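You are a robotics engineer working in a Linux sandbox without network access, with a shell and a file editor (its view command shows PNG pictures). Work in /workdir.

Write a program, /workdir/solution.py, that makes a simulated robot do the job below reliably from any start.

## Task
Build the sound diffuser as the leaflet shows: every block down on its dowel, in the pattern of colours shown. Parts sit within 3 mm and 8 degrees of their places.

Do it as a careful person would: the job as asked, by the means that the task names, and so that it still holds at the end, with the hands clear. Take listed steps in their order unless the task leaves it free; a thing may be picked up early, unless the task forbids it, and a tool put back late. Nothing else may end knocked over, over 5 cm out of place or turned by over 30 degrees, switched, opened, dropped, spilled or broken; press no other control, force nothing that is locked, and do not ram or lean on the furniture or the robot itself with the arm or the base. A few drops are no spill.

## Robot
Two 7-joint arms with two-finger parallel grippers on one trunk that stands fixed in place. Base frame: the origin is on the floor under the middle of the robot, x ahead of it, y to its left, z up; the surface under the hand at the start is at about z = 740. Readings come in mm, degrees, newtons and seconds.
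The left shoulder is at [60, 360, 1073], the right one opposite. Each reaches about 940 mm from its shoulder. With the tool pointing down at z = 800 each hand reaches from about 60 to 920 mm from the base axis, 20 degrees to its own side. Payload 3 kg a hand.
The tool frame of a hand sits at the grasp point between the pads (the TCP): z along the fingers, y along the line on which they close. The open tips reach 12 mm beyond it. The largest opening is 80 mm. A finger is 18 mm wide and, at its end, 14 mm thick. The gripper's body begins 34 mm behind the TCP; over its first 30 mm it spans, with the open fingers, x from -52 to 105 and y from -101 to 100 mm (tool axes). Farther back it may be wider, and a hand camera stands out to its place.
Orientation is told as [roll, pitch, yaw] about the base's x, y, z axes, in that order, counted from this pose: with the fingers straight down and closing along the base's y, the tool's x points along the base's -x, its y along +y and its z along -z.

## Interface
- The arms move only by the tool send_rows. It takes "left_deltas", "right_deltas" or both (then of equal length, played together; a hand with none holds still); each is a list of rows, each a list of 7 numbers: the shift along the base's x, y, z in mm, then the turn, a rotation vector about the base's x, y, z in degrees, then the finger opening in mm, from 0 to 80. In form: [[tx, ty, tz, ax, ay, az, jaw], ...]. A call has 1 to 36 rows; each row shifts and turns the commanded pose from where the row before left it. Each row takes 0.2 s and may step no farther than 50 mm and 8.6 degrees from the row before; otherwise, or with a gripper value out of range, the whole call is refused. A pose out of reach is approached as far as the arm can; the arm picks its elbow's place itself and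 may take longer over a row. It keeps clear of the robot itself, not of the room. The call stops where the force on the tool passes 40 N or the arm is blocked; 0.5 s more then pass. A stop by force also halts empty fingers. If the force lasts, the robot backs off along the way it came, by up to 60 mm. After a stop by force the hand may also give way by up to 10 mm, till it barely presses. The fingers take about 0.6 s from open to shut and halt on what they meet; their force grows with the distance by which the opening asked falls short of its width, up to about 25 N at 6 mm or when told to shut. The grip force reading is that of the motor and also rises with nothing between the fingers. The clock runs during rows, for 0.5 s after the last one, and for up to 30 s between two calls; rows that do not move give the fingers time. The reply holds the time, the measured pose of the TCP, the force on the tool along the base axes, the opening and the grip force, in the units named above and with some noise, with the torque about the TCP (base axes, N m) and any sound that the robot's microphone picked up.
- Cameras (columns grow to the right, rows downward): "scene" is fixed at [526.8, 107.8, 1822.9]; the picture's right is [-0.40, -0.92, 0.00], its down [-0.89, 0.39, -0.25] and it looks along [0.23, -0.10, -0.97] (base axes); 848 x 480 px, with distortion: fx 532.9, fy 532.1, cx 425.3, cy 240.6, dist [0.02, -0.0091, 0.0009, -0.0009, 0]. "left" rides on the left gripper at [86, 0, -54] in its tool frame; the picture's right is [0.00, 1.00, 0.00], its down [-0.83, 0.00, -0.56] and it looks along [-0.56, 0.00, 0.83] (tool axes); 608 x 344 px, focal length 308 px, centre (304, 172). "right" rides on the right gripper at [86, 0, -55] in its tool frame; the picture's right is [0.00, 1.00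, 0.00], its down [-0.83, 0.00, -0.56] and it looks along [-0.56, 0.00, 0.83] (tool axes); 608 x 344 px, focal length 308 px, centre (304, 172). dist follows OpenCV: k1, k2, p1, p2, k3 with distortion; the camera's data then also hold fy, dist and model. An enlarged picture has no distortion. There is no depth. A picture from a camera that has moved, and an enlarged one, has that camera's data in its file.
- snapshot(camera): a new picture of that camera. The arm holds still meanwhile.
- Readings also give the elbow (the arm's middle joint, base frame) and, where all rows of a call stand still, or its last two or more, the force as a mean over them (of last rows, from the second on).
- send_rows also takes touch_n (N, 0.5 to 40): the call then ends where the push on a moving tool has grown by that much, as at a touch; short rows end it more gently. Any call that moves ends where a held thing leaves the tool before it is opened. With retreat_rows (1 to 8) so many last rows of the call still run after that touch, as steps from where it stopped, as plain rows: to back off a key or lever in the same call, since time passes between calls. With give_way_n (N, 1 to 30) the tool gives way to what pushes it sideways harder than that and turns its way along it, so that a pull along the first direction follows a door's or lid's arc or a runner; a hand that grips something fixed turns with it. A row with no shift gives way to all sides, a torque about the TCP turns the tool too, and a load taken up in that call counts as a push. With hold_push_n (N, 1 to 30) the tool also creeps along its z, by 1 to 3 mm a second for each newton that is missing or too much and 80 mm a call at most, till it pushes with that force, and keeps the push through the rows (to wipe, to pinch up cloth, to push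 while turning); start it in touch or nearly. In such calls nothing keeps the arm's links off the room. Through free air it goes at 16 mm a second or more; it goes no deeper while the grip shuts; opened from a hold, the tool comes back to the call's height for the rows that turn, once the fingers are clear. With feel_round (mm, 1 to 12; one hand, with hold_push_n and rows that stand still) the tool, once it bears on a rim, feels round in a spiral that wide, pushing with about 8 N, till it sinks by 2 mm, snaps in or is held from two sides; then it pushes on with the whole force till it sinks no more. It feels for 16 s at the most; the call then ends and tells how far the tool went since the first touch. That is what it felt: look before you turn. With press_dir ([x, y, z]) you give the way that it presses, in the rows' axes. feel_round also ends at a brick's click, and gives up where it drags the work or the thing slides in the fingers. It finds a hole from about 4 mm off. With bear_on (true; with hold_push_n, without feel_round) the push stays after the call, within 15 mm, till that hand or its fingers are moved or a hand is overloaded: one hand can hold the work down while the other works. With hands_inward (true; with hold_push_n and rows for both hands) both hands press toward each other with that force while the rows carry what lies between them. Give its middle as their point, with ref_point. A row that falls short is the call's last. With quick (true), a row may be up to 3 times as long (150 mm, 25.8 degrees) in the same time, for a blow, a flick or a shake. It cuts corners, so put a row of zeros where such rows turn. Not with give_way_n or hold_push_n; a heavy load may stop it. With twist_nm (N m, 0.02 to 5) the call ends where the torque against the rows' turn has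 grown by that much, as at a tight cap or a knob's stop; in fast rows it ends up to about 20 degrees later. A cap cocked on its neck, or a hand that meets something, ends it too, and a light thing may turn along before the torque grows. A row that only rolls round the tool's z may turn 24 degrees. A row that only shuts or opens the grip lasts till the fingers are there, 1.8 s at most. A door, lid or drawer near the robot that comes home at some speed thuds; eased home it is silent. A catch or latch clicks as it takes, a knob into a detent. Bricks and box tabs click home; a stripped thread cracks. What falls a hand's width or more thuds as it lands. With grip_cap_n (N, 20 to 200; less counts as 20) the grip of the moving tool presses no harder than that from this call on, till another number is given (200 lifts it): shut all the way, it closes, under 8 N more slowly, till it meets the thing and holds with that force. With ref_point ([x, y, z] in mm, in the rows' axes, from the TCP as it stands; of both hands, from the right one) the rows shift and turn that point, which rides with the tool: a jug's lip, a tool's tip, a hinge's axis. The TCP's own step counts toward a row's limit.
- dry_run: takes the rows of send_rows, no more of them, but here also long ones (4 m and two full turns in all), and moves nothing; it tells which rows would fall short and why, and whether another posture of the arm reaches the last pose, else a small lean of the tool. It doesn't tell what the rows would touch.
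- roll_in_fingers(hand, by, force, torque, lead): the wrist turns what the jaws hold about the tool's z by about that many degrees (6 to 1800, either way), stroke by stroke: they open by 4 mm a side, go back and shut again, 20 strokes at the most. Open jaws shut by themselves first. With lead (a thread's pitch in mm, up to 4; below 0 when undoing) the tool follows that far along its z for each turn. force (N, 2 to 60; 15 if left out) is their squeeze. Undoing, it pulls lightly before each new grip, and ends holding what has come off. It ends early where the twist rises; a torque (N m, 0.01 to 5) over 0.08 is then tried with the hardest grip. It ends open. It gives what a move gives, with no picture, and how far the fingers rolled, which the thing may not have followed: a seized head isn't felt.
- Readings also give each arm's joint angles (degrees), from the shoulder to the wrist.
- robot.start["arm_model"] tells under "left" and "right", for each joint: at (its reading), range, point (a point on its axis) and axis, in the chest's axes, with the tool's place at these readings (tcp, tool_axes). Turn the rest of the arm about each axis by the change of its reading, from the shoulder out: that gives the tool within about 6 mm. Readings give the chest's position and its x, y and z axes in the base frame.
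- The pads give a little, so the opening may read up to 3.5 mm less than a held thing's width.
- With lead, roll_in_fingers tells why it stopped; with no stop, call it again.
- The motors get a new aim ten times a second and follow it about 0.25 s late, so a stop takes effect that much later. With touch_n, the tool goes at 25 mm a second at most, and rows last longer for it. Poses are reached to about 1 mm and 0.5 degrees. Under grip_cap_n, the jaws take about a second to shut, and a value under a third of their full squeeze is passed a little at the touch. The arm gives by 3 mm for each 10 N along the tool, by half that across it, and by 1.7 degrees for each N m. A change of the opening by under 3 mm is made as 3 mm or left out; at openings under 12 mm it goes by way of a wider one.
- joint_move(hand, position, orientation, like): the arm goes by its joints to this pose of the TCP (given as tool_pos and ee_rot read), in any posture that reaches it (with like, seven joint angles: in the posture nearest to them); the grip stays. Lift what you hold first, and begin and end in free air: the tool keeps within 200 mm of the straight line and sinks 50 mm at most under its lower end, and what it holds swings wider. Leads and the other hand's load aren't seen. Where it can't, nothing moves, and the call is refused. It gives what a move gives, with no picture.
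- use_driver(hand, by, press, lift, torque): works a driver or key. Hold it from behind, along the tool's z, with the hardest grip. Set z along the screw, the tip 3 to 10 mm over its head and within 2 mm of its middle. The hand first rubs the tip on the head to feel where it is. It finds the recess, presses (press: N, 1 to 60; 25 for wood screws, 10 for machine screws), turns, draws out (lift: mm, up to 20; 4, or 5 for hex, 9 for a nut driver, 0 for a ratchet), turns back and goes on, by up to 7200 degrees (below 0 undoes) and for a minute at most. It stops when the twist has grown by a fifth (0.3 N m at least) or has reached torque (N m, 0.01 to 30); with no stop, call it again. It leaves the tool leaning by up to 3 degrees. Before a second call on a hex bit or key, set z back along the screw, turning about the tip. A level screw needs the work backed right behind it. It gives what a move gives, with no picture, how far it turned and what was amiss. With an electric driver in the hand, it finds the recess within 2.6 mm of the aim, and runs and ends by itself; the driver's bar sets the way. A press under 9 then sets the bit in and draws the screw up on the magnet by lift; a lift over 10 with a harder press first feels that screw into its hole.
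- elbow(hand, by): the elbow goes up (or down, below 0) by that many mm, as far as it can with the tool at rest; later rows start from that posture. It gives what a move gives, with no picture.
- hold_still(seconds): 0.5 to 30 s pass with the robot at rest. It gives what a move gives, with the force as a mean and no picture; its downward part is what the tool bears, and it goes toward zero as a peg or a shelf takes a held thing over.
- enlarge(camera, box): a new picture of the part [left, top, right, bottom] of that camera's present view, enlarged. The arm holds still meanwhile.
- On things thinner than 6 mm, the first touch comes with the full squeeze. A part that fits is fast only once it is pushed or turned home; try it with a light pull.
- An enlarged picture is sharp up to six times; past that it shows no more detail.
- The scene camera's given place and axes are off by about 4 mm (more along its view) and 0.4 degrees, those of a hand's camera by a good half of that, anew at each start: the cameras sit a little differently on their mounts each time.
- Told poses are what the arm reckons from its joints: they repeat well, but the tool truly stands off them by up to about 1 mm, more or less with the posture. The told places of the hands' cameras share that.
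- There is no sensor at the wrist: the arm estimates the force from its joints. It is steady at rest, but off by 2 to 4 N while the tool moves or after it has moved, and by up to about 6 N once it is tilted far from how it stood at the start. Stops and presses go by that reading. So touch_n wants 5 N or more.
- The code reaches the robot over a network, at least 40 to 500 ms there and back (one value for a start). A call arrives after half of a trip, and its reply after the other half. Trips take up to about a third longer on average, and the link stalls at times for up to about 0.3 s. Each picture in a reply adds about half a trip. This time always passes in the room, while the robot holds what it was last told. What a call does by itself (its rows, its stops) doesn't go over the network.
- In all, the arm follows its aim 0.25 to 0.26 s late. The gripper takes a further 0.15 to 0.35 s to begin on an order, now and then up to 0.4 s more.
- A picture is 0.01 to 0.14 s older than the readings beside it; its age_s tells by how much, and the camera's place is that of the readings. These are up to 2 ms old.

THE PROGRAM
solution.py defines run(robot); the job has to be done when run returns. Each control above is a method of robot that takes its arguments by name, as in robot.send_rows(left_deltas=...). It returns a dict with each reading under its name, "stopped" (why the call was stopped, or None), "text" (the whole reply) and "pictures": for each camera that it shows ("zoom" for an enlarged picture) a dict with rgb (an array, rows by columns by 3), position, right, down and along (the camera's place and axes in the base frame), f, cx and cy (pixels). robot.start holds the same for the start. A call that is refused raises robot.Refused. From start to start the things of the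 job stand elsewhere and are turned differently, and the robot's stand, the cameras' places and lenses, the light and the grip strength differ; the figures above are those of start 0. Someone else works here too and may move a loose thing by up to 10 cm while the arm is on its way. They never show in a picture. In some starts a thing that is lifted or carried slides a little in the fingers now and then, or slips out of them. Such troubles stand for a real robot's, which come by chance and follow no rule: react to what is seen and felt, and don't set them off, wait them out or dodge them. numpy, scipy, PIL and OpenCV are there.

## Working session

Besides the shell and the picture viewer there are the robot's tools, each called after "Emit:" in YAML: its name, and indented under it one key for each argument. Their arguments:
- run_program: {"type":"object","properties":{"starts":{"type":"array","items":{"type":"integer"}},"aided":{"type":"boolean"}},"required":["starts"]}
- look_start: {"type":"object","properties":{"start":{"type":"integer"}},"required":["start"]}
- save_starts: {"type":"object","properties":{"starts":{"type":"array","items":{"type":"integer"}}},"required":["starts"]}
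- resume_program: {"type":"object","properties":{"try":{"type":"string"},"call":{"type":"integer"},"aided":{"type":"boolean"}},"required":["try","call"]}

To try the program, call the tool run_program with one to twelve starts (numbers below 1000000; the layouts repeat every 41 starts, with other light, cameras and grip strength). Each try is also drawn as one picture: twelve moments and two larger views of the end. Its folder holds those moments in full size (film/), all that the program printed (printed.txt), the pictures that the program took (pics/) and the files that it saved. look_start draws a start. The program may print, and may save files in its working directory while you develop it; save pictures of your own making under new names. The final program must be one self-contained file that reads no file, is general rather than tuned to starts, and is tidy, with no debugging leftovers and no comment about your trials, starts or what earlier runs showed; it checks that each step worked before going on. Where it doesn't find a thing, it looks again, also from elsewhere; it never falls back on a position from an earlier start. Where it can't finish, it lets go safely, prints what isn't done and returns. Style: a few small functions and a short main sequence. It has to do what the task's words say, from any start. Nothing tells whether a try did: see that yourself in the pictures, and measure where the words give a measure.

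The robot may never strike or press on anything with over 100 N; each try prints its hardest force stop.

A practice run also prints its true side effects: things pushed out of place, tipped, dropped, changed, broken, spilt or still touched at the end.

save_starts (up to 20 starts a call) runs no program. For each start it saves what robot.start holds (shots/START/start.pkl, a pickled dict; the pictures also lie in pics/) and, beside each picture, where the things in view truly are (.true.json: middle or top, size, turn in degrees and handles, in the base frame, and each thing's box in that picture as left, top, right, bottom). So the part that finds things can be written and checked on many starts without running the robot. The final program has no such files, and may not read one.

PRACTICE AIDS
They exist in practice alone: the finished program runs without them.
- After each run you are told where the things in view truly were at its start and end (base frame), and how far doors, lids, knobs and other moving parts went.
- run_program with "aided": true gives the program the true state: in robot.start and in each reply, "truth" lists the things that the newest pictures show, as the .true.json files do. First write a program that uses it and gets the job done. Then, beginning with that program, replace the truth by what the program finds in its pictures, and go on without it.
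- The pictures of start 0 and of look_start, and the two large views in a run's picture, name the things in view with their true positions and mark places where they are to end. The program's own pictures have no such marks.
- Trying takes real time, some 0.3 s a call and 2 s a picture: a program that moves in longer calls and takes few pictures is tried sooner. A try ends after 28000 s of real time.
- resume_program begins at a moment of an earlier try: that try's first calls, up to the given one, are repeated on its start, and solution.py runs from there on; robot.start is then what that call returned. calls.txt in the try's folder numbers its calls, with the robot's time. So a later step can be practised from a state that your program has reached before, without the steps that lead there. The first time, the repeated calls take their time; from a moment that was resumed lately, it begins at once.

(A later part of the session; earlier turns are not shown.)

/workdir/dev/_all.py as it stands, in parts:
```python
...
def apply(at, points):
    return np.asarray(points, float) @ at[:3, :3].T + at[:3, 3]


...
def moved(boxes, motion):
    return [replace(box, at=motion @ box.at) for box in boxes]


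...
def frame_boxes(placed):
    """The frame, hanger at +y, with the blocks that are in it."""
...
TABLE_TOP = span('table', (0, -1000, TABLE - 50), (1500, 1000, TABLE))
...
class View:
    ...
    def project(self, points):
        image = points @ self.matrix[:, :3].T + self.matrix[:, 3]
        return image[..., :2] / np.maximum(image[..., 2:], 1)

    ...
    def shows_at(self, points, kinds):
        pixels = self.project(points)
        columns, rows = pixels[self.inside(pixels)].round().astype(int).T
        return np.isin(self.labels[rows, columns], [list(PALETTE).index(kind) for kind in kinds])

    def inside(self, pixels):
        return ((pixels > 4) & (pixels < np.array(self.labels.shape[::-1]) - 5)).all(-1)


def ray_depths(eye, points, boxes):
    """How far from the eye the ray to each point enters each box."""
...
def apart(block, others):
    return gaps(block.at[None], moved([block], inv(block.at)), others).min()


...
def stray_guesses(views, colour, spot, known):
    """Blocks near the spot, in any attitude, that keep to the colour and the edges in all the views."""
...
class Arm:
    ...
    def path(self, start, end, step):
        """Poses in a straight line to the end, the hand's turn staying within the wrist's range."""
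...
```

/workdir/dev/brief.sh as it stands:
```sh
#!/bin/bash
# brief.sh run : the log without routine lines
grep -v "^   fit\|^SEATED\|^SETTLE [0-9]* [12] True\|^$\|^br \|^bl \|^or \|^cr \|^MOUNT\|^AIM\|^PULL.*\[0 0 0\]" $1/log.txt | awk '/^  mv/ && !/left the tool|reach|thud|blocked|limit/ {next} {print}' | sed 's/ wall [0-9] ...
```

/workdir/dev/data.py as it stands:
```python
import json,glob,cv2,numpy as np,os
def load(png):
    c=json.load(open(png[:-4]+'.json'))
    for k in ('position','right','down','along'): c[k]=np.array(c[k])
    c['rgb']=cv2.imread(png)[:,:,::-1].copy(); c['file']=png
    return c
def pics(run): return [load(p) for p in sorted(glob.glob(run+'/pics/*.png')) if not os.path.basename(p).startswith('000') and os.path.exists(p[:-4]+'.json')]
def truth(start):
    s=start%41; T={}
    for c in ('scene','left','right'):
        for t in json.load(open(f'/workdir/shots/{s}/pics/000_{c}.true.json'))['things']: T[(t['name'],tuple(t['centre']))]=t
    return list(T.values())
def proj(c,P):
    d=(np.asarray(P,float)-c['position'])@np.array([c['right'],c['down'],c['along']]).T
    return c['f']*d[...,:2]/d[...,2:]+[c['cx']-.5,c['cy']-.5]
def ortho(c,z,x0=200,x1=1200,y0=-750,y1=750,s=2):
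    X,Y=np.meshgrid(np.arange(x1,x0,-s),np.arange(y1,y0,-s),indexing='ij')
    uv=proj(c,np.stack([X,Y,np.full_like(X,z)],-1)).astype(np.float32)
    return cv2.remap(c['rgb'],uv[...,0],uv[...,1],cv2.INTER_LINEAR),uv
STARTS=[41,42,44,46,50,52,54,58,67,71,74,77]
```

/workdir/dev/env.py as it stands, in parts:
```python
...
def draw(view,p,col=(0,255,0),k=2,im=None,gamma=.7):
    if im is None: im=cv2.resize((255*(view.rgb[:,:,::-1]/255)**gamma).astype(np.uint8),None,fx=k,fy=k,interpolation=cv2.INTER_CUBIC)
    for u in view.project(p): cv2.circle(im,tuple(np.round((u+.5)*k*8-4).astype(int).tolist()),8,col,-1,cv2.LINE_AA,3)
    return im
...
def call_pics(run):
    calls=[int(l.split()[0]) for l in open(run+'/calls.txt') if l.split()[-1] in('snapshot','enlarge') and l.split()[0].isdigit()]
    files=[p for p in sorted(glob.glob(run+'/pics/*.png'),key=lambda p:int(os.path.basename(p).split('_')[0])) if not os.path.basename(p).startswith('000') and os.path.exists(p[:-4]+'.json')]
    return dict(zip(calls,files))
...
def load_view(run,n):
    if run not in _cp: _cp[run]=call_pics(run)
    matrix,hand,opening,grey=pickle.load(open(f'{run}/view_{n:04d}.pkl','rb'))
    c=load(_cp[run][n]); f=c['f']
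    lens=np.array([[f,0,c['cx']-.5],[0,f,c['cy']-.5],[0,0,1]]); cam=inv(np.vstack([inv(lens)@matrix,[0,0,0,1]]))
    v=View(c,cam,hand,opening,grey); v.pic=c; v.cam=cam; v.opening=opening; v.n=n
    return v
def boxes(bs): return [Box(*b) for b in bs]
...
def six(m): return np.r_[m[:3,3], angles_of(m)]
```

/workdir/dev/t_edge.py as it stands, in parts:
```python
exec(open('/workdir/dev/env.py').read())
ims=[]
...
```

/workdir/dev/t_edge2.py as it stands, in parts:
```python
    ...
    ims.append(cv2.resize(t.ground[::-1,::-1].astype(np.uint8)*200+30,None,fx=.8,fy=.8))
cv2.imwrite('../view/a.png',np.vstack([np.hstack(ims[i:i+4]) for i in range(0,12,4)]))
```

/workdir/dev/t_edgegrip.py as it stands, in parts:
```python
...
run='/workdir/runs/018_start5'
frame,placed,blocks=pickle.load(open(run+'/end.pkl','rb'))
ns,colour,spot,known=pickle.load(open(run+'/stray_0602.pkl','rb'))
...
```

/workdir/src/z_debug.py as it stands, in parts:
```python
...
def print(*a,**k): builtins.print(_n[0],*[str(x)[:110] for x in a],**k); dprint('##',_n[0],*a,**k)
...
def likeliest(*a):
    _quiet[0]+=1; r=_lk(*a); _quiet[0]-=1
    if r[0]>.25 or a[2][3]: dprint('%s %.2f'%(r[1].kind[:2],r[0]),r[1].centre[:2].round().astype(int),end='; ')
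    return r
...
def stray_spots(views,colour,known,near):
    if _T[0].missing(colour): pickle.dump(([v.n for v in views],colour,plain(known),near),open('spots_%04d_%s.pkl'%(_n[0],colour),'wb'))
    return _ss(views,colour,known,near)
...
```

View /workdir/runs/023_start23/film.png

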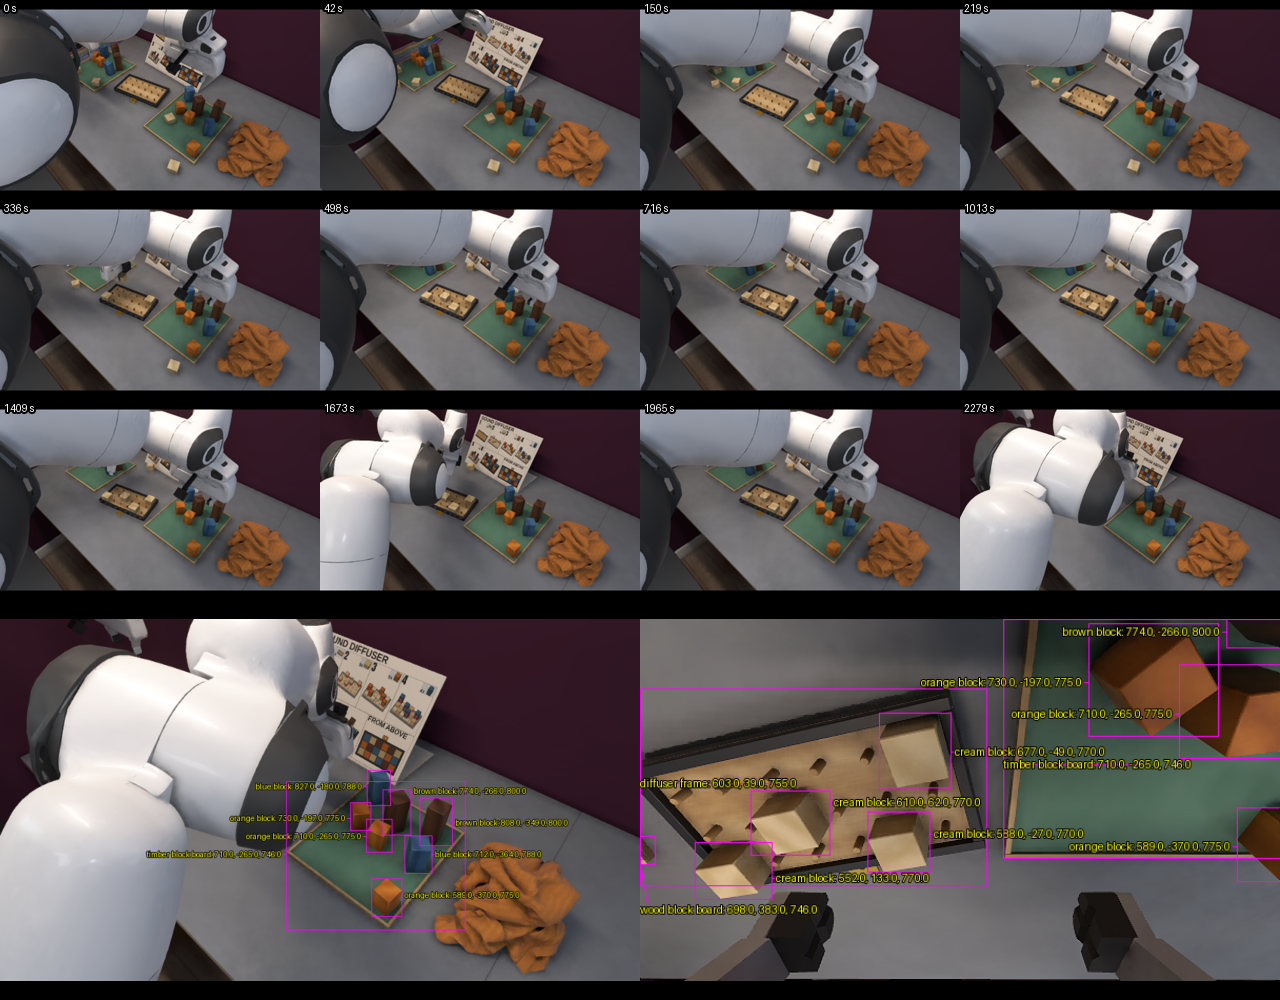

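```bash
cd /workdir && cat > dev/t_spots.py <<'E'
exec(open('/workdir/dev/env.py').read())
f=sys.argv[1]; run=os.path.dirname(f)
ns,colour,known,near=pickle.load(open(f,'rb')); V=[load_view(run,n) for n in ns]; known=boxes(known)
print('near',near)
S=list(itertools.islice(stray_spots(V,colour,known,near),8)); print(np.array(S))
print(np.array(list(itertools.islice(stray_spots(V,colour,known,None),8))))
ims=[]
for v in V:
    im=draw(v,np.zeros((0,3)),k=.8)
    for i,s in enumerate(S): cv2.putText(im,str(i),tuple((v.project(s)*.8).astype(int).tolist()),0,.45,(0,255,0))
    ims.append(im)
ims.append(ims[0]*0)
cv2.imwrite('view/a.png',np.vstack([np.hstack(ims[i:i+3]) for i in range(0,9,3)]))
E
ls runs/023_start23/spots* | head -4; python3 dev/t_spots.py $(ls runs/023_start23/spots* | sed -n 2p)
```

```text
runs/023_start23/spots_0082_cream.pkl
runs/023_start23/spots_0154_cream.pkl
runs/023_start23/spots_0211_cream.pkl
runs/023_start23/spots_0267_cream.pkl
near [669.4  33.1 909.1]
[[639. 147. 752.]
 [657.  57. 752.]
 [621. -69. 752.]
 [567.  30. 752.]
 [891. 156. 752.]
 [675. -15. 752.]
 [576. 102. 752.]
 [954. 210. 779.]]
[[ 900.  156.  752.]
 [ 639.  147.  752.]
 [ 594.  -78.  752.]
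 [ 657.   57.  752.]
 [ 567.   30.  752.]
 [ 954.  210.  779.]
 [ 954. -159.  797.]
 [ 369. -600.  752.]]
```

View /workdir/view/a.png

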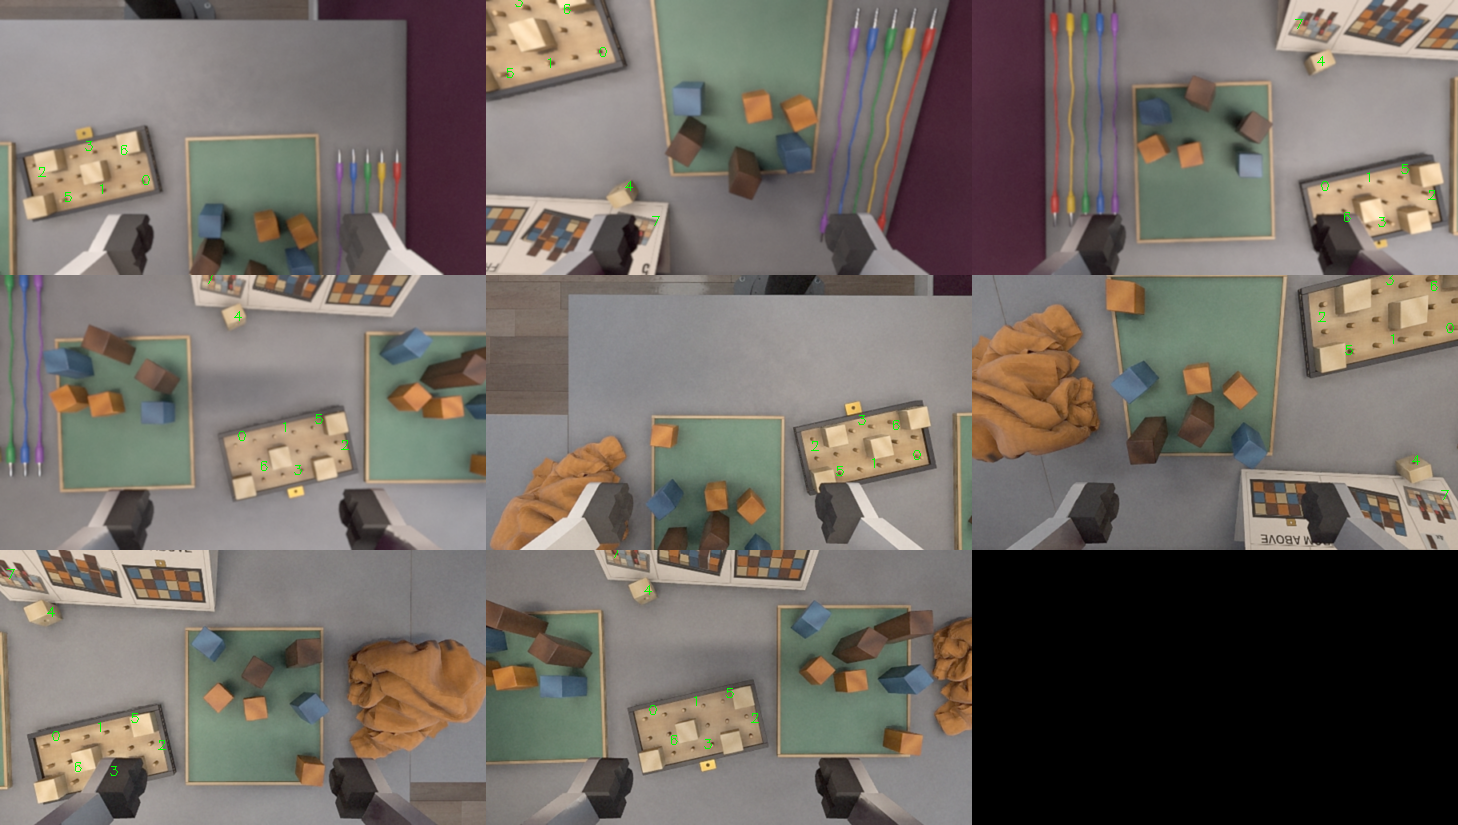

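```bash
cd /workdir && dev/brief.sh runs/023_start22 250 | tail -12; echo =====; dev/brief.sh runs/023_start11 170 | grep -v ELBOW | sed -n '/## 144/,/## 1119/p'
```

```text
 mv 935 l t2602 [ 626.8 -229.1 904 0.9 -29.8 -47.4] err [ 0 -0.5 -26 ] F [0.2, 1.8, 0.2] w 44.8 ['left hand out of reach, approached as far as the arm can: row 5 (row 5: the arm would meet the other arm; short by 6.0 mm and 0.0 degrees)']
 mv 937 l t2605 [ 626.7 -229.2 903.9 0.9 -29.9 -47.4] err [ 26.7 -633.8 -271.1] F [0.2, 1.6, 0.1] w 79.8 ['left hand out of reach, approached as far as the arm can: row 1 (row 1: the arm would meet the other arm; short by 5.0 mm and 0.0 degrees)']
## 937 Setback: the left arm fell short.
 mv 938 l t2606 [ 626.7 -229.2 903.9 0.9 -29.8 -47.4] err [ 0 0 -26.1] F [0.2, 1.8, 0.2] w 79.8 ['left hand out of reach, approached as far as the arm can: row 1 (row 1: the arm would meet the other arm; short by 13.0 mm and 0.0 degrees)']
 mv 940 l t2608 [ 626.7 -229.2 903.9 0.9 -29.8 -47.4] err [ 46.7 -633.8 -246.1] F [0.1, 1.6, 0.3] w 79.8 ['left hand out of reach, approached as far as the arm can: row 1 (row 1: the arm would meet the other arm; short by 5.0 mm and 0.0 degrees)']
## 940 Setback: the left arm fell short.
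 mv 941 l t2608 [ 626.7 -229.2 903.9 0.9 -29.9 -47.4] err [ 0 0 -26.1] F [0.2, 1.8, 0.1] w 79.8 ['left hand out of reach, approached as far as the arm can: row 1 (row 1: the arm would meet the other arm; short by 13.0 mm and 0.0 degrees)']
 mv 943 l t2610 [ 626.7 -229.2 903.9 0.9 -29.8 -47.4] err [ 66.7 -633.8 -271.1] F [0.1, 1.7, 0.2] w 79.8 ['left hand out of reach, approached as far as the arm can: row 1 (row 1: the arm would meet the other arm; short by 5.0 mm and 0.0 degrees)']
## 943 Setback: the left arm fell short.
 mv 944 l t2611 [ 626.7 -229.2 903.9 0.9 -29.8 -47.4] err [ 0 0 -26.1] F [0.1, 1.7, 0.2] w 79.8 ['left hand out of reach, approached as far as the arm can: row 1 (row 1: the arm would meet the other arm; short by 13.0 mm and 0.0 degrees)']
## 945 Not done Cells (row, column) without their block: [(0, 2), (0, 4), (1, 1), (1, 5), (2, 3), (2, 4)]
## 945 cpu 682 j -76..56 -22..67 -26..63 56..165 -82..69 -4..122 -191..111
=====
## 144 Setback: a cream block slipped out.
FRAME [568.89 -62.31 0.86] 0.85
STRAY 179 cream [ 459 -105 752.] 6 cr 0.19 [470 -81]; None 21s
STRAY 194 cream [459 -33 752.] 7 cr 0.20 [474 -77]; None 13s
STRAY 208 cream [ 585 -114 752.] 6 cr 0.16 [650 -83]; None 13s
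SURVEY 208 13 4
## 208 Setback: not all the blocks are in sight.
FRAME [568.99 -62.47 0.88] 0.84
STRAY 243 cream [459 -42 752.] 7 cr 0.23 [484 -98]; None 11s
STRAY 257 cream [ 459 -114 752.] 6 cr 0.21 [483 -89]; None 15s
STRAY 270 cream [ 585 -114 752.] 6 cr 0.18 [494 -86]; None 21s
SURVEY 270 13 4
## 270 Setback: not all the blocks are in sight.
FRAME [569.12 -62.36 0.8 ] 0.82
STRAY 303 cream [ 459 -105 752.] 6 cr 0.24 [486 -89]; None 9s
STRAY 319 cream [459 -33 752.] 7 cr 0.24 [ 471 -100]; None 9s
STRAY 334 cream [ 585 -114 752.] 6 cr 0.13 [645 -73]; None 9s
SURVEY 334 13 4
## 334 Setback: no cream block is in sight.
FRAME [569.04 -62.38 0.83] 0.82
STRAY 367 cream [ 459 -105 752.] 6 cr 0.20 [481 -82]; None 11s
STRAY 383 cream [459 -33 752.] 7 cr 0.18 [475 -76]; None 7s
STRAY 397 cream [ 585 -114 752.] 6 cr 0.15 [648 -76]; None 16s
SURVEY 397 13 4
## 397 Setback: no cream block is in sight.
FRAME [568.96 -62.53 0.81] 0.85
STRAY 430 cream [459 -96 752.] 6 cr 0.22 [481 -82]; None 7s
STRAY 446 cream [459 -24 752.] 7 cr 0.21 [486 -88]; None 8s
STRAY 460 cream [ 585 -114 752.] 6 cr 0.15 [648 -52]; None 9s
SURVEY 460 13 4
## 460 Setback: no cream block is in sight.
FRAME [569.1 -62.44 0.8 ] 0.81
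STRAY 492 cream [ 459 -105 770.] 6 cr 0.19 [482 -88]; None 27s
STRAY 508 cream [459 -33 770.] 7 cr 0.22 [471 -81]; None 11s
STRAY 523 cream [342 3 752.] 7 cr 0.87 [341 6]; ([341  6  754  179  0  135.]), 'lean 179', 'hole 3.31 0.00') 16s
SURVEY 523 14 4
PLAN 523 right cream [341 6 754.] -> None [ 459 -438 760.] lean 179>90 grip [ 12 -9 180.] 29>60 score -25.9
STRAY 548 cream [ 459 -438 760.] 6 cr 0.63 [ 460 -436]; ([ 460  -436  760  91  0  -10.]), 'lean 91', 'hole 0.14 -0.04') 8s
PLAN 548 right cream [ 460 -436 760.] -> None [ 417 -333 755.] lean 91>0 grip [18 9 0.] 37>54 score 14.6
STRAY 570 cream [ 417 -333 755.] 5 cr 0.74 [ 418 -332]; ([ 418  -332  755  2  -1  -1.]), 'lean 2', 'hole 0.00 -0.46') 11s
PLAN 570 right cream [ 418 -332 755.] -> (2, 0) [ 467 -105 770.] lean 0>0 grip [0 9 0.] 0>0 score 26.2
PLAN 585 right orange [ 602 -487 776.] -> (2, 5) [ 673 -102 782.] lean 0>0 grip [ 0 18.5 0 ] 0>0 score 14.3
PLAN 600 right orange [ 714 -327 776.] -> (0, 3) [588 -20 782.] lean 0>0 grip [ 0 18.5 0 ] 0>0 score 13.9
PLAN 615 left blue [779 320 788.] -> None [501 276 780.] lean 0>0 grip [ 0 31 0.] 0>0 score 18.0
PLAN 628 left orange [693 316 776.] -> (1, 0) [465 -62 782.] lean 0>0 grip [ 0 21.5 0 ] 36>36 score 5.5
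## 638 Setback: a orange block slipped out.
FRAME [569.02 -61.44 0.55] 0.83
STRAY 673 orange [459 -60 770.] 7 or 0.93 [467 -63]; ([467  -63  782  -0  1  2.]), 'lean 1', 'hole 0.00 -0.63') 19s
SURVEY 673 10 8
PLAN 673 right blue [ 692 -512 788.] -> None [ 606 -333 788.] lean 0>0 grip [ 0 31 0.] 0>0 score 18.9
PLAN 686 right orange [ 711 -448 776.] -> (2, 1) [ 508 -103 782.] lean 0>0 grip [ 6 24.5 0 ] 12>12 score 1.6
SETTLE 698 5 True -0.9
PLAN 705 left brown [678 252 800.] -> None [627 318 800.] lean 0>0 grip [ 0 43.5 0 ] 0>0 score 19.0
PLAN 718 left brown [627 318 800.] -> None [480 129 792.] lean 0>0 grip [ 0 43.5 0 ] 0>0 score 18.3
PLAN 730 left orange [743 253 776.] -> (1, 4) [631 -61 782.] lean 0>0 grip [-6 24.5 0 ] 0>0 score 5.4
PLAN 745 right blue [ 606 -333 788.] -> (2, 3) [ 592 -102 795.] lean 0>0 grip [ 0 31 0.] 0>0 score 14.2
PLAN 761 left blue [688 166 788.] -> (0, 0) [465 -21 795.] lean 0>0 grip [ 0 31 0.] 0>0 score 13.9
## 770 Setback: a blue block slipped out.
FRAME [568.95 -61.54 0.53] 0.83
STRAY 805 blue [468 21 752.] 7 bl 0.94 [478 33]; None 14s
STRAY 820 blue [504 -42 869.] 7 bl 0.97 [478 33]; None 18s
STRAY 836 blue [450 -87 752.] 7 bl 0.04 [467 -40]; None 10s
SURVEY 836 6 11
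## 836 Setback: not all the blocks are in sight.
FRAME [568.9 -61.36 0.53] 0.84
STRAY 868 blue [486 57 770.] 6 bl 0.92 [478 33]; None 7s
STRAY 883 blue [450 -6 752.] 7 bl 0.93 [478 33]; None 10s
STRAY 899 blue [486 -69 752.] 7 bl 0.83 [478 33]; None 11s
SURVEY 899 6 11
## 899 Setback: not all the blocks are in sight.
FRAME [569.14 -61.27 0.49] 0.80
STRAY 936 blue [459 12 788.] 7 bl 0.97 [478 33]; None 13s
STRAY 948 blue [504 66 815.] 6 bl 0.98 [478 33]; None 11s
STRAY 963 blue [504 -42 878.] 7 bl 0.32 [474 14]; None 11s
SURVEY 963 6 11
PLAN 963 left blue [501 276 780.] -> (1, 2) [549 -61 795.] lean 0>0 grip [ 0 31 0.] 0>0 score 19.3
PLAN 979 right blue [ 791 -349 788.] -> (1, 5) [673 -60 795.] lean 0>0 grip [ 0 37 0.] 12>12 score 8.9
## 995 Setback: no blue block is in sight.
FRAME [569.04 -61.37 0.49] 0.83
STRAY 1032 blue [468 21 752.] 7 bl 0.95 [478 33]; None 13s
STRAY 1037 blue [ 846 -420 752.] 10 bl 0.00 [ 847 -423]; None 16s
STRAY 1037 blue [ 927 -168 752.] 8 bl 0.17 [ 923 -171]; None 12s
SURVEY 1037 4 13
## 1037 Setback: not all the blocks are in sight.
FRAME [568.87 -61.24 0.52] 0.85
STRAY 1071 blue [486 57 770.] 6 bl 0.89 [478 33]; None 11s
STRAY 1072 blue [ 927 -204 788.] 8 bl 0.29 [ 924 -171]; None 12s
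STRAY 1078 blue [ 846 -420 752.] 10 bl 0.00 [ 848 -425]; None 14s
SURVEY 1078 4 13
## 1078 Setback: not all the blocks are in sight.
FRAME [569.03 -61.25 0.46] 0.77
STRAY 1113 blue [459 12 788.] 7 bl 0.96 [478 33]; None 11s
STRAY 1119 blue [ 846 -420 752.] 10 bl 0.00 [ 848 -425]; None 13s
STRAY 1119 blue [ 927 -204 788.] 8 bl 0.22 [ 923 -169]; None 11s
SURVEY 1119 4 13
## 1119 Setback: no blue block is in sight.
## 1448 Setback: no blue block is in sight.
## 1450 Not done Cells (row, column) without their block: [(0, 0), (0, 2), (0, 4), (1, 1), (2, 4)]
## 1450 cpu 1463 j -99..93 -18..61 -55..116 58..166 -62..70 1..125 -193..94
```

```bash
cd /workdir && dev/brief.sh runs/023_start12 170 | grep -v ELBOW | sed -n '/## 851/,/## 1144/p'; grep SEATED runs/023_start12/log.txt;  dev/brief.sh runs/023_start12 170 | grep -v ELBOW | sed -n '/## 1352/,$p'; echo ====; dev/brief.sh runs/023_start16 170 | grep -v ELBOW | sed -n '/## 457/,/## 743/p'
```

```text
## 851 Setback: a brown block slipped out.
FRAME [674.76 82.55 -90.35] 0.74
STRAY 883 brown [720 138 824.] 5 br 0.76 [723 131]; ([723  131  823  138  -19  20.]), 'lean 135', 'hole 1.85 0.00') 9s
SURVEY 883 3 15
PLAN 883 right brown [723 131 823.] -> None [480 3 760.] lean 135>90 grip [ 0 -43.5 180 ] 20>42 score -35.6
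STRAY 910 brown [480 3 760.] 7 br 0.89 [480 3]; ([480  3  760  66  -89  13.]), 'lean 90', 'hole 0.00 -0.08') 12s
PLAN 910 left brown [480 3 760.] -> None [480 276 792.] lean 90>0 grip [-6 43.5 0 ] 36>54 score 8.0
STRAY 935 brown [480 276 792.5] 6 br 0.79 [481 276]; ([481  276  792  -0  -0  0.]), 'lean 0', 'hole 0.00 -0.85') 11s
PLAN 935 left brown [481 276 792.] -> (1, 1) [675 144 808.] lean 0>0 grip [ 0 43.5 0 ] 0>0 score 14.0
PLAN 951 left brown [862 393 800.] -> (0, 2) [716 104 808.] lean 0>0 grip [ 0 43.5 0 ] 12>12 score 11.5
PLAN 967 right brown [ 841 -306 800.] -> (0, 4) [716 22 808.] lean 0>0 grip [ 0 43.5 0 ] 12>12 score 11.3
FRAME [674.74 82.5 -90.4 ] 0.90
## 988 Setback: not every block is down in its place.
FRAME [674.76 82.56 -90.41] 0.79
STRAY 1019 cream [729 156 752.] 5 cr 0.00 [719 184]; None 7s
STRAY 1019 cream [981 237 788.] 8 cr 0.41 [988 216]; None 11s
STRAY 1032 cream [657 165 752.] 6 cr 0.00 [634 145]; None 9s
SURVEY 1032 0 17
## 1032 Setback: not all the blocks are in sight.
FRAME [674.9 82.58 -90.35] 0.79
STRAY 1062 cream [720 147 806.] 5 cr 0.00 [716 103]; None 9s
STRAY 1068 cream [729 75 752.] 10 cr 0.61 [716 147]; None 15s
STRAY 1069 cream [981 237 788.] 8 cr 0.00 [994 226]; None 9s
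SURVEY 1069 0 17
## 1069 Setback: not all the blocks are in sight.
FRAME [674.75 82.73 -90.37] 0.79
STRAY 1089 cream [981 237 788.] 8 cr 0.36 [990 219]; None 14s
STRAY 1100 cream [720 156 752.] 5 cr 0.00 [676 186]; None 10s
STRAY 1113 cream [648 147 752.] 6 cr 0.72 [634 186]; None 12s
SURVEY 1113 0 17
## 1113 Setback: no cream block is in sight.
FRAME [674.9 82.53 -90.38] 0.78
STRAY 1143 cream [729 156 752.] 5 cr 0.19 [722 150]; None 10s
STRAY 1143 cream [990 237 779.] 8 cr 0.00 [997 221]; None 14s
STRAY 1144 cream [1008 -42 752.] 8 cr 0.34 [995 -48]; None 9s
SURVEY 1144 0 17
## 1144 Setback: no cream block is in sight.
SEATED blue [717. 185. 795.] [ 0.  -0.   0.1] 1.00 0.75 True
SEATED cream [716. 144. 770.] [0. 0. 0.] 0.00 0.00 False
SEATED brown [716. 103. 808.] [-0.3  0.2 -0.3] 0.98 0.60 True
SEATED orange [716.  62. 782.] [ 0.3  0.1 -0.7] 0.73 0.98 True
SEATED brown [716.  20. 808.] [-0.1 -0.1 -0.2] 0.89 0.81 True
SEATED cream [715. -21. 770.] [ 0.3  0.1 -0.5] 1.00 0.95 True
SEATED orange [675. 185. 782.] [-0.1  0.3 -0.5] 1.00 1.00 True
SEATED brown [675. 144. 808.] [ 0.1  0.3 -0.5] 0.97 0.78 True
SEATED blue [675. 103. 795.] [-0.1  0.3 -0.6] 0.86 0.63 True
SEATED cream [675.  62. 770.] [0. 0. 0.] 0.00 0.81 True
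SEATED orange [674.  21. 782.] [-0.3  0.4 -0.2] 1.00 0.76 True
SEATED blue [674. -21. 795.] [-0.2  0.1 -0.8] 0.74 0.94 True
SEATED cream [634. 186. 770.] [-0.  -0.1 -0.8] 1.00 0.97 True
SEATED orange [634. 145. 782.] [-0.1  0.2 -0.6] 0.83 0.91 True
SEATED cream [634. 103. 770.] [-0.1 -0.1 -0.9] 1.00 0.85 True
SEATED blue [633.  62. 795.] [-0.3  0.4 -0.5] 0.92 0.98 True
SEATED brown [633.  21. 808.] [ 0.1 -0.1  0. ] 0.83 0.92 True
SEATED orange [633. -20. 782.] [ 0.1 -0.3 -0.6] 0.97 0.93 True
## 1352 Setback: no cream block is in sight.
FRAME [674.86 82.61 -90.32] 0.75
STRAY 1382 cream [729 156 752.] 5 cr 0.13 [721 148]; None 7s
STRAY 1383 cream [ 270 -519 752.] 8 cr 0.41 [ 295 -584]; ([ 295  -584  781  -18  -61  20.]), 'lean 63', 'hole 0.00 0.00') 11s
SURVEY 1383 1 17
## 1383 Setback: a cream block cannot be gripped.
FRAME [674.76 82.43 -90.35] 0.81
STRAY 1415 cream [720 147 797.] 5 cr 0.00 [716 103]; None 8s
STRAY 1415 cream [981 237 788.] 8 cr 0.59 [988 226]; None 11s
STRAY 1418 cream [ 270 -231 806.] 9 cr 0.17 [ 270 -226]; None 11s
SURVEY 1418 0 17
## 1418 Setback: no cream block is in sight.
## 1420 Not done Cells (row, column) without their block: [(0, 1)]
## 1420 cpu 1355 j -54..61 -25..64 -39..69 58..168 -56..73 8..122 -186..97
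====
## 457 Setback: a blue block slipped out.
FRAME [599.14 84.35 -90.52] 0.73
STRAY 490 blue [603 -78 752.] 6 bl 0.90 [605 -67]; None 28s
STRAY 502 blue [558 -24 752.] 6 bl 0.84 [605 -67]; None 12s
STRAY 514 blue [639 -15 752.] 6 bl 0.88 [604 -67]; None 17s
SURVEY 514 5 12
## 514 Setback: not all the blocks are in sight.
FRAME [599.12 84.24 -90.49] 0.75
STRAY 546 blue [612 -78 752.] 6 bl 0.90 [605 -67]; None 9s
STRAY 558 blue [567 -24 752.] 6 bl 0.87 [605 -67]; None 12s
STRAY 568 blue [639 -6 752.] 5 bl 0.92 [604 -66]; None 9s
SURVEY 568 5 12
## 568 Setback: not all the blocks are in sight.
FRAME [599.24 84.64 -90.55] 0.72
STRAY 607 blue [612 -78 752.] 6 bl 0.92 [605 -66]; None 23s
STRAY 619 blue [558 -33 752.] 6 bl 0.83 [605 -67]; None 11s
STRAY 631 blue [630 -6 752.] 6 bl 0.88 [604 -66]; None 10s
SURVEY 631 5 12
PLAN 631 left blue [739 326 788.] -> (1, 5) [598 -18 795.] lean 0>0 grip [ 0 37 0.] 0>0 score 11.6
## 647 Setback: no blue block is in sight.
FRAME [599.11 84.32 -90.59] 0.75
STRAY 678 blue [ 612 -105 752.] 6 bl 0.88 [617 -82]; ([617  -82  775  176  77  86.]), 'lean 103', 'hole 0.00 -0.14') 13s
SURVEY 678 5 13
PLAN 678 right blue [617 -82 775.] -> None [ 396 -207 780.] lean 103>0 grip [-6 36 0.] 43>60 score -6.6
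STRAY 703 blue [ 396 -207 780.] 5 bl 0.94 [ 397 -206]; ([ 397  -206  779  0  0  -0.]), 'lean 0', 'hole 0.00 -0.65') 7s
PLAN 703 right blue [ 397 -206 780.] -> (0, 0) [641 187 795.] lean 0>0 grip [ 0 31 0.] 12>12 score 10.3
PLAN 718 left brown [741 399 800.] -> (1, 1) [599 146 808.] lean 0>0 grip [ 0 43.5 0 ] 0>0 score 14.3
PLAN 735 left brown [826 340 800.] -> (0, 2) [641 106 808.] lean 0>0 grip [ 0 43.5 0 ] 0>0 score 13.6
 mv 742 l t1973 [641.2 106.5 981 0 -0.1 -0.6] err [-0.4 -0.2 -0.8] F [-1.3, 1.9, 1.3] w 0.0 ['heard: thud']
## 743 Setback: a brown block slipped out.
```

```bash
cd /workdir && cat > /tmp/t1.py <<'E'
exec(open('/workdir/dev/env.py').read())
run='/workdir/runs/023_start12'
ns=[n for n in sorted(call_pics(run)) if 976<n<=988 and os.path.exists(f'{run}/view_{n:04d}.pkl')]; print(ns)
V=[load_view(run,n) for n in ns][-6:]
frame,placed,_=pickle.load(open(run+'/end.pkl','rb')); placed[(0,1)]='cream'
parts=moved(frame_boxes(placed),frame); b=parts[-17]; others=[x for x in parts if x is not b]
points = apply(b.at, np.random.default_rng(0).uniform(-.85, .85, (150, 3)) * b.half); ims=[]
for v in V:
    free = ray_depths(v.eye, points, [b, *others, *v.fingers]).argmin(1) == 0
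    print(v.n,free.sum(),v.shows_at(points[free],['cream']).sum(), v.inside(v.project(points[free])).sum()); ims.append(draw(v,points[free],k=.8))
while len(ims)%3: ims.append(ims[0]*0)
cv2.imwrite('/workdir/view/a.png',np.vstack([np.hstack(ims[i:i+3]) for i in range(0,len(ims),3)]))
for f in ('023_start11/stray_0805','023_start16/stray_0490','023_start12/stray_1383','023_start12/stray_1113','023_start12/stray_1415'):
    run='/workdir/runs/'+f.split('/')[0]
    ns,colour,spot,known=pickle.load(open(f'/workdir/runs/{f}.pkl','rb')); known=boxes(known); V=[load_view(run,n) for n in ns]
    s,b=likeliest(V,stray_guesses(V,colour,spot,known),(2,2,2,5,5,5),known,.7*(colour=='cream'))
    solid=[x for x in known if x.kind!='dowel']+[TABLE_TOP]
    print(f,'%.2f'%s,six(b.at),apart(b,solid),apart(replace(b,half=b.half-10),solid),min(solid,key=lambda x:apart(b,[x])).kind)
E
python3 /tmp/t1.py 2>&1 | grep -v Warn
```

```text
[979, 986, 988]
979 0 0 0
986 0 0 0
988 0 0 0
023_start11/stray_0805 0.94 [ 477.86   33.36  782.24  121.92   36.89 -172.73] -20.518941327168122 -5.731540091896921 rim
023_start16/stray_0490 0.90 [ 604.66  -66.53  787.84   56.55  -48.63 -153.15] -15.27043338128071 1.3916706321828656 rim
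023_start12/stray_1383 0.41 [ 295.49 -584.23  781.14  -18.47  -61.22   19.81] 13.712273256103803 28.56829196781557 table
023_start12/stray_1113 0.72 [634.37 185.68 769.17  -0.19  -3.6   -0.09] -30.451651317312795 -19.824716239674224 cream
023_start12/stray_1415 0.59 [987.66 226.44 777.26  59.75  -2.15  86.76] -40.230979355292334 -25.186908502519767 leaflet
```

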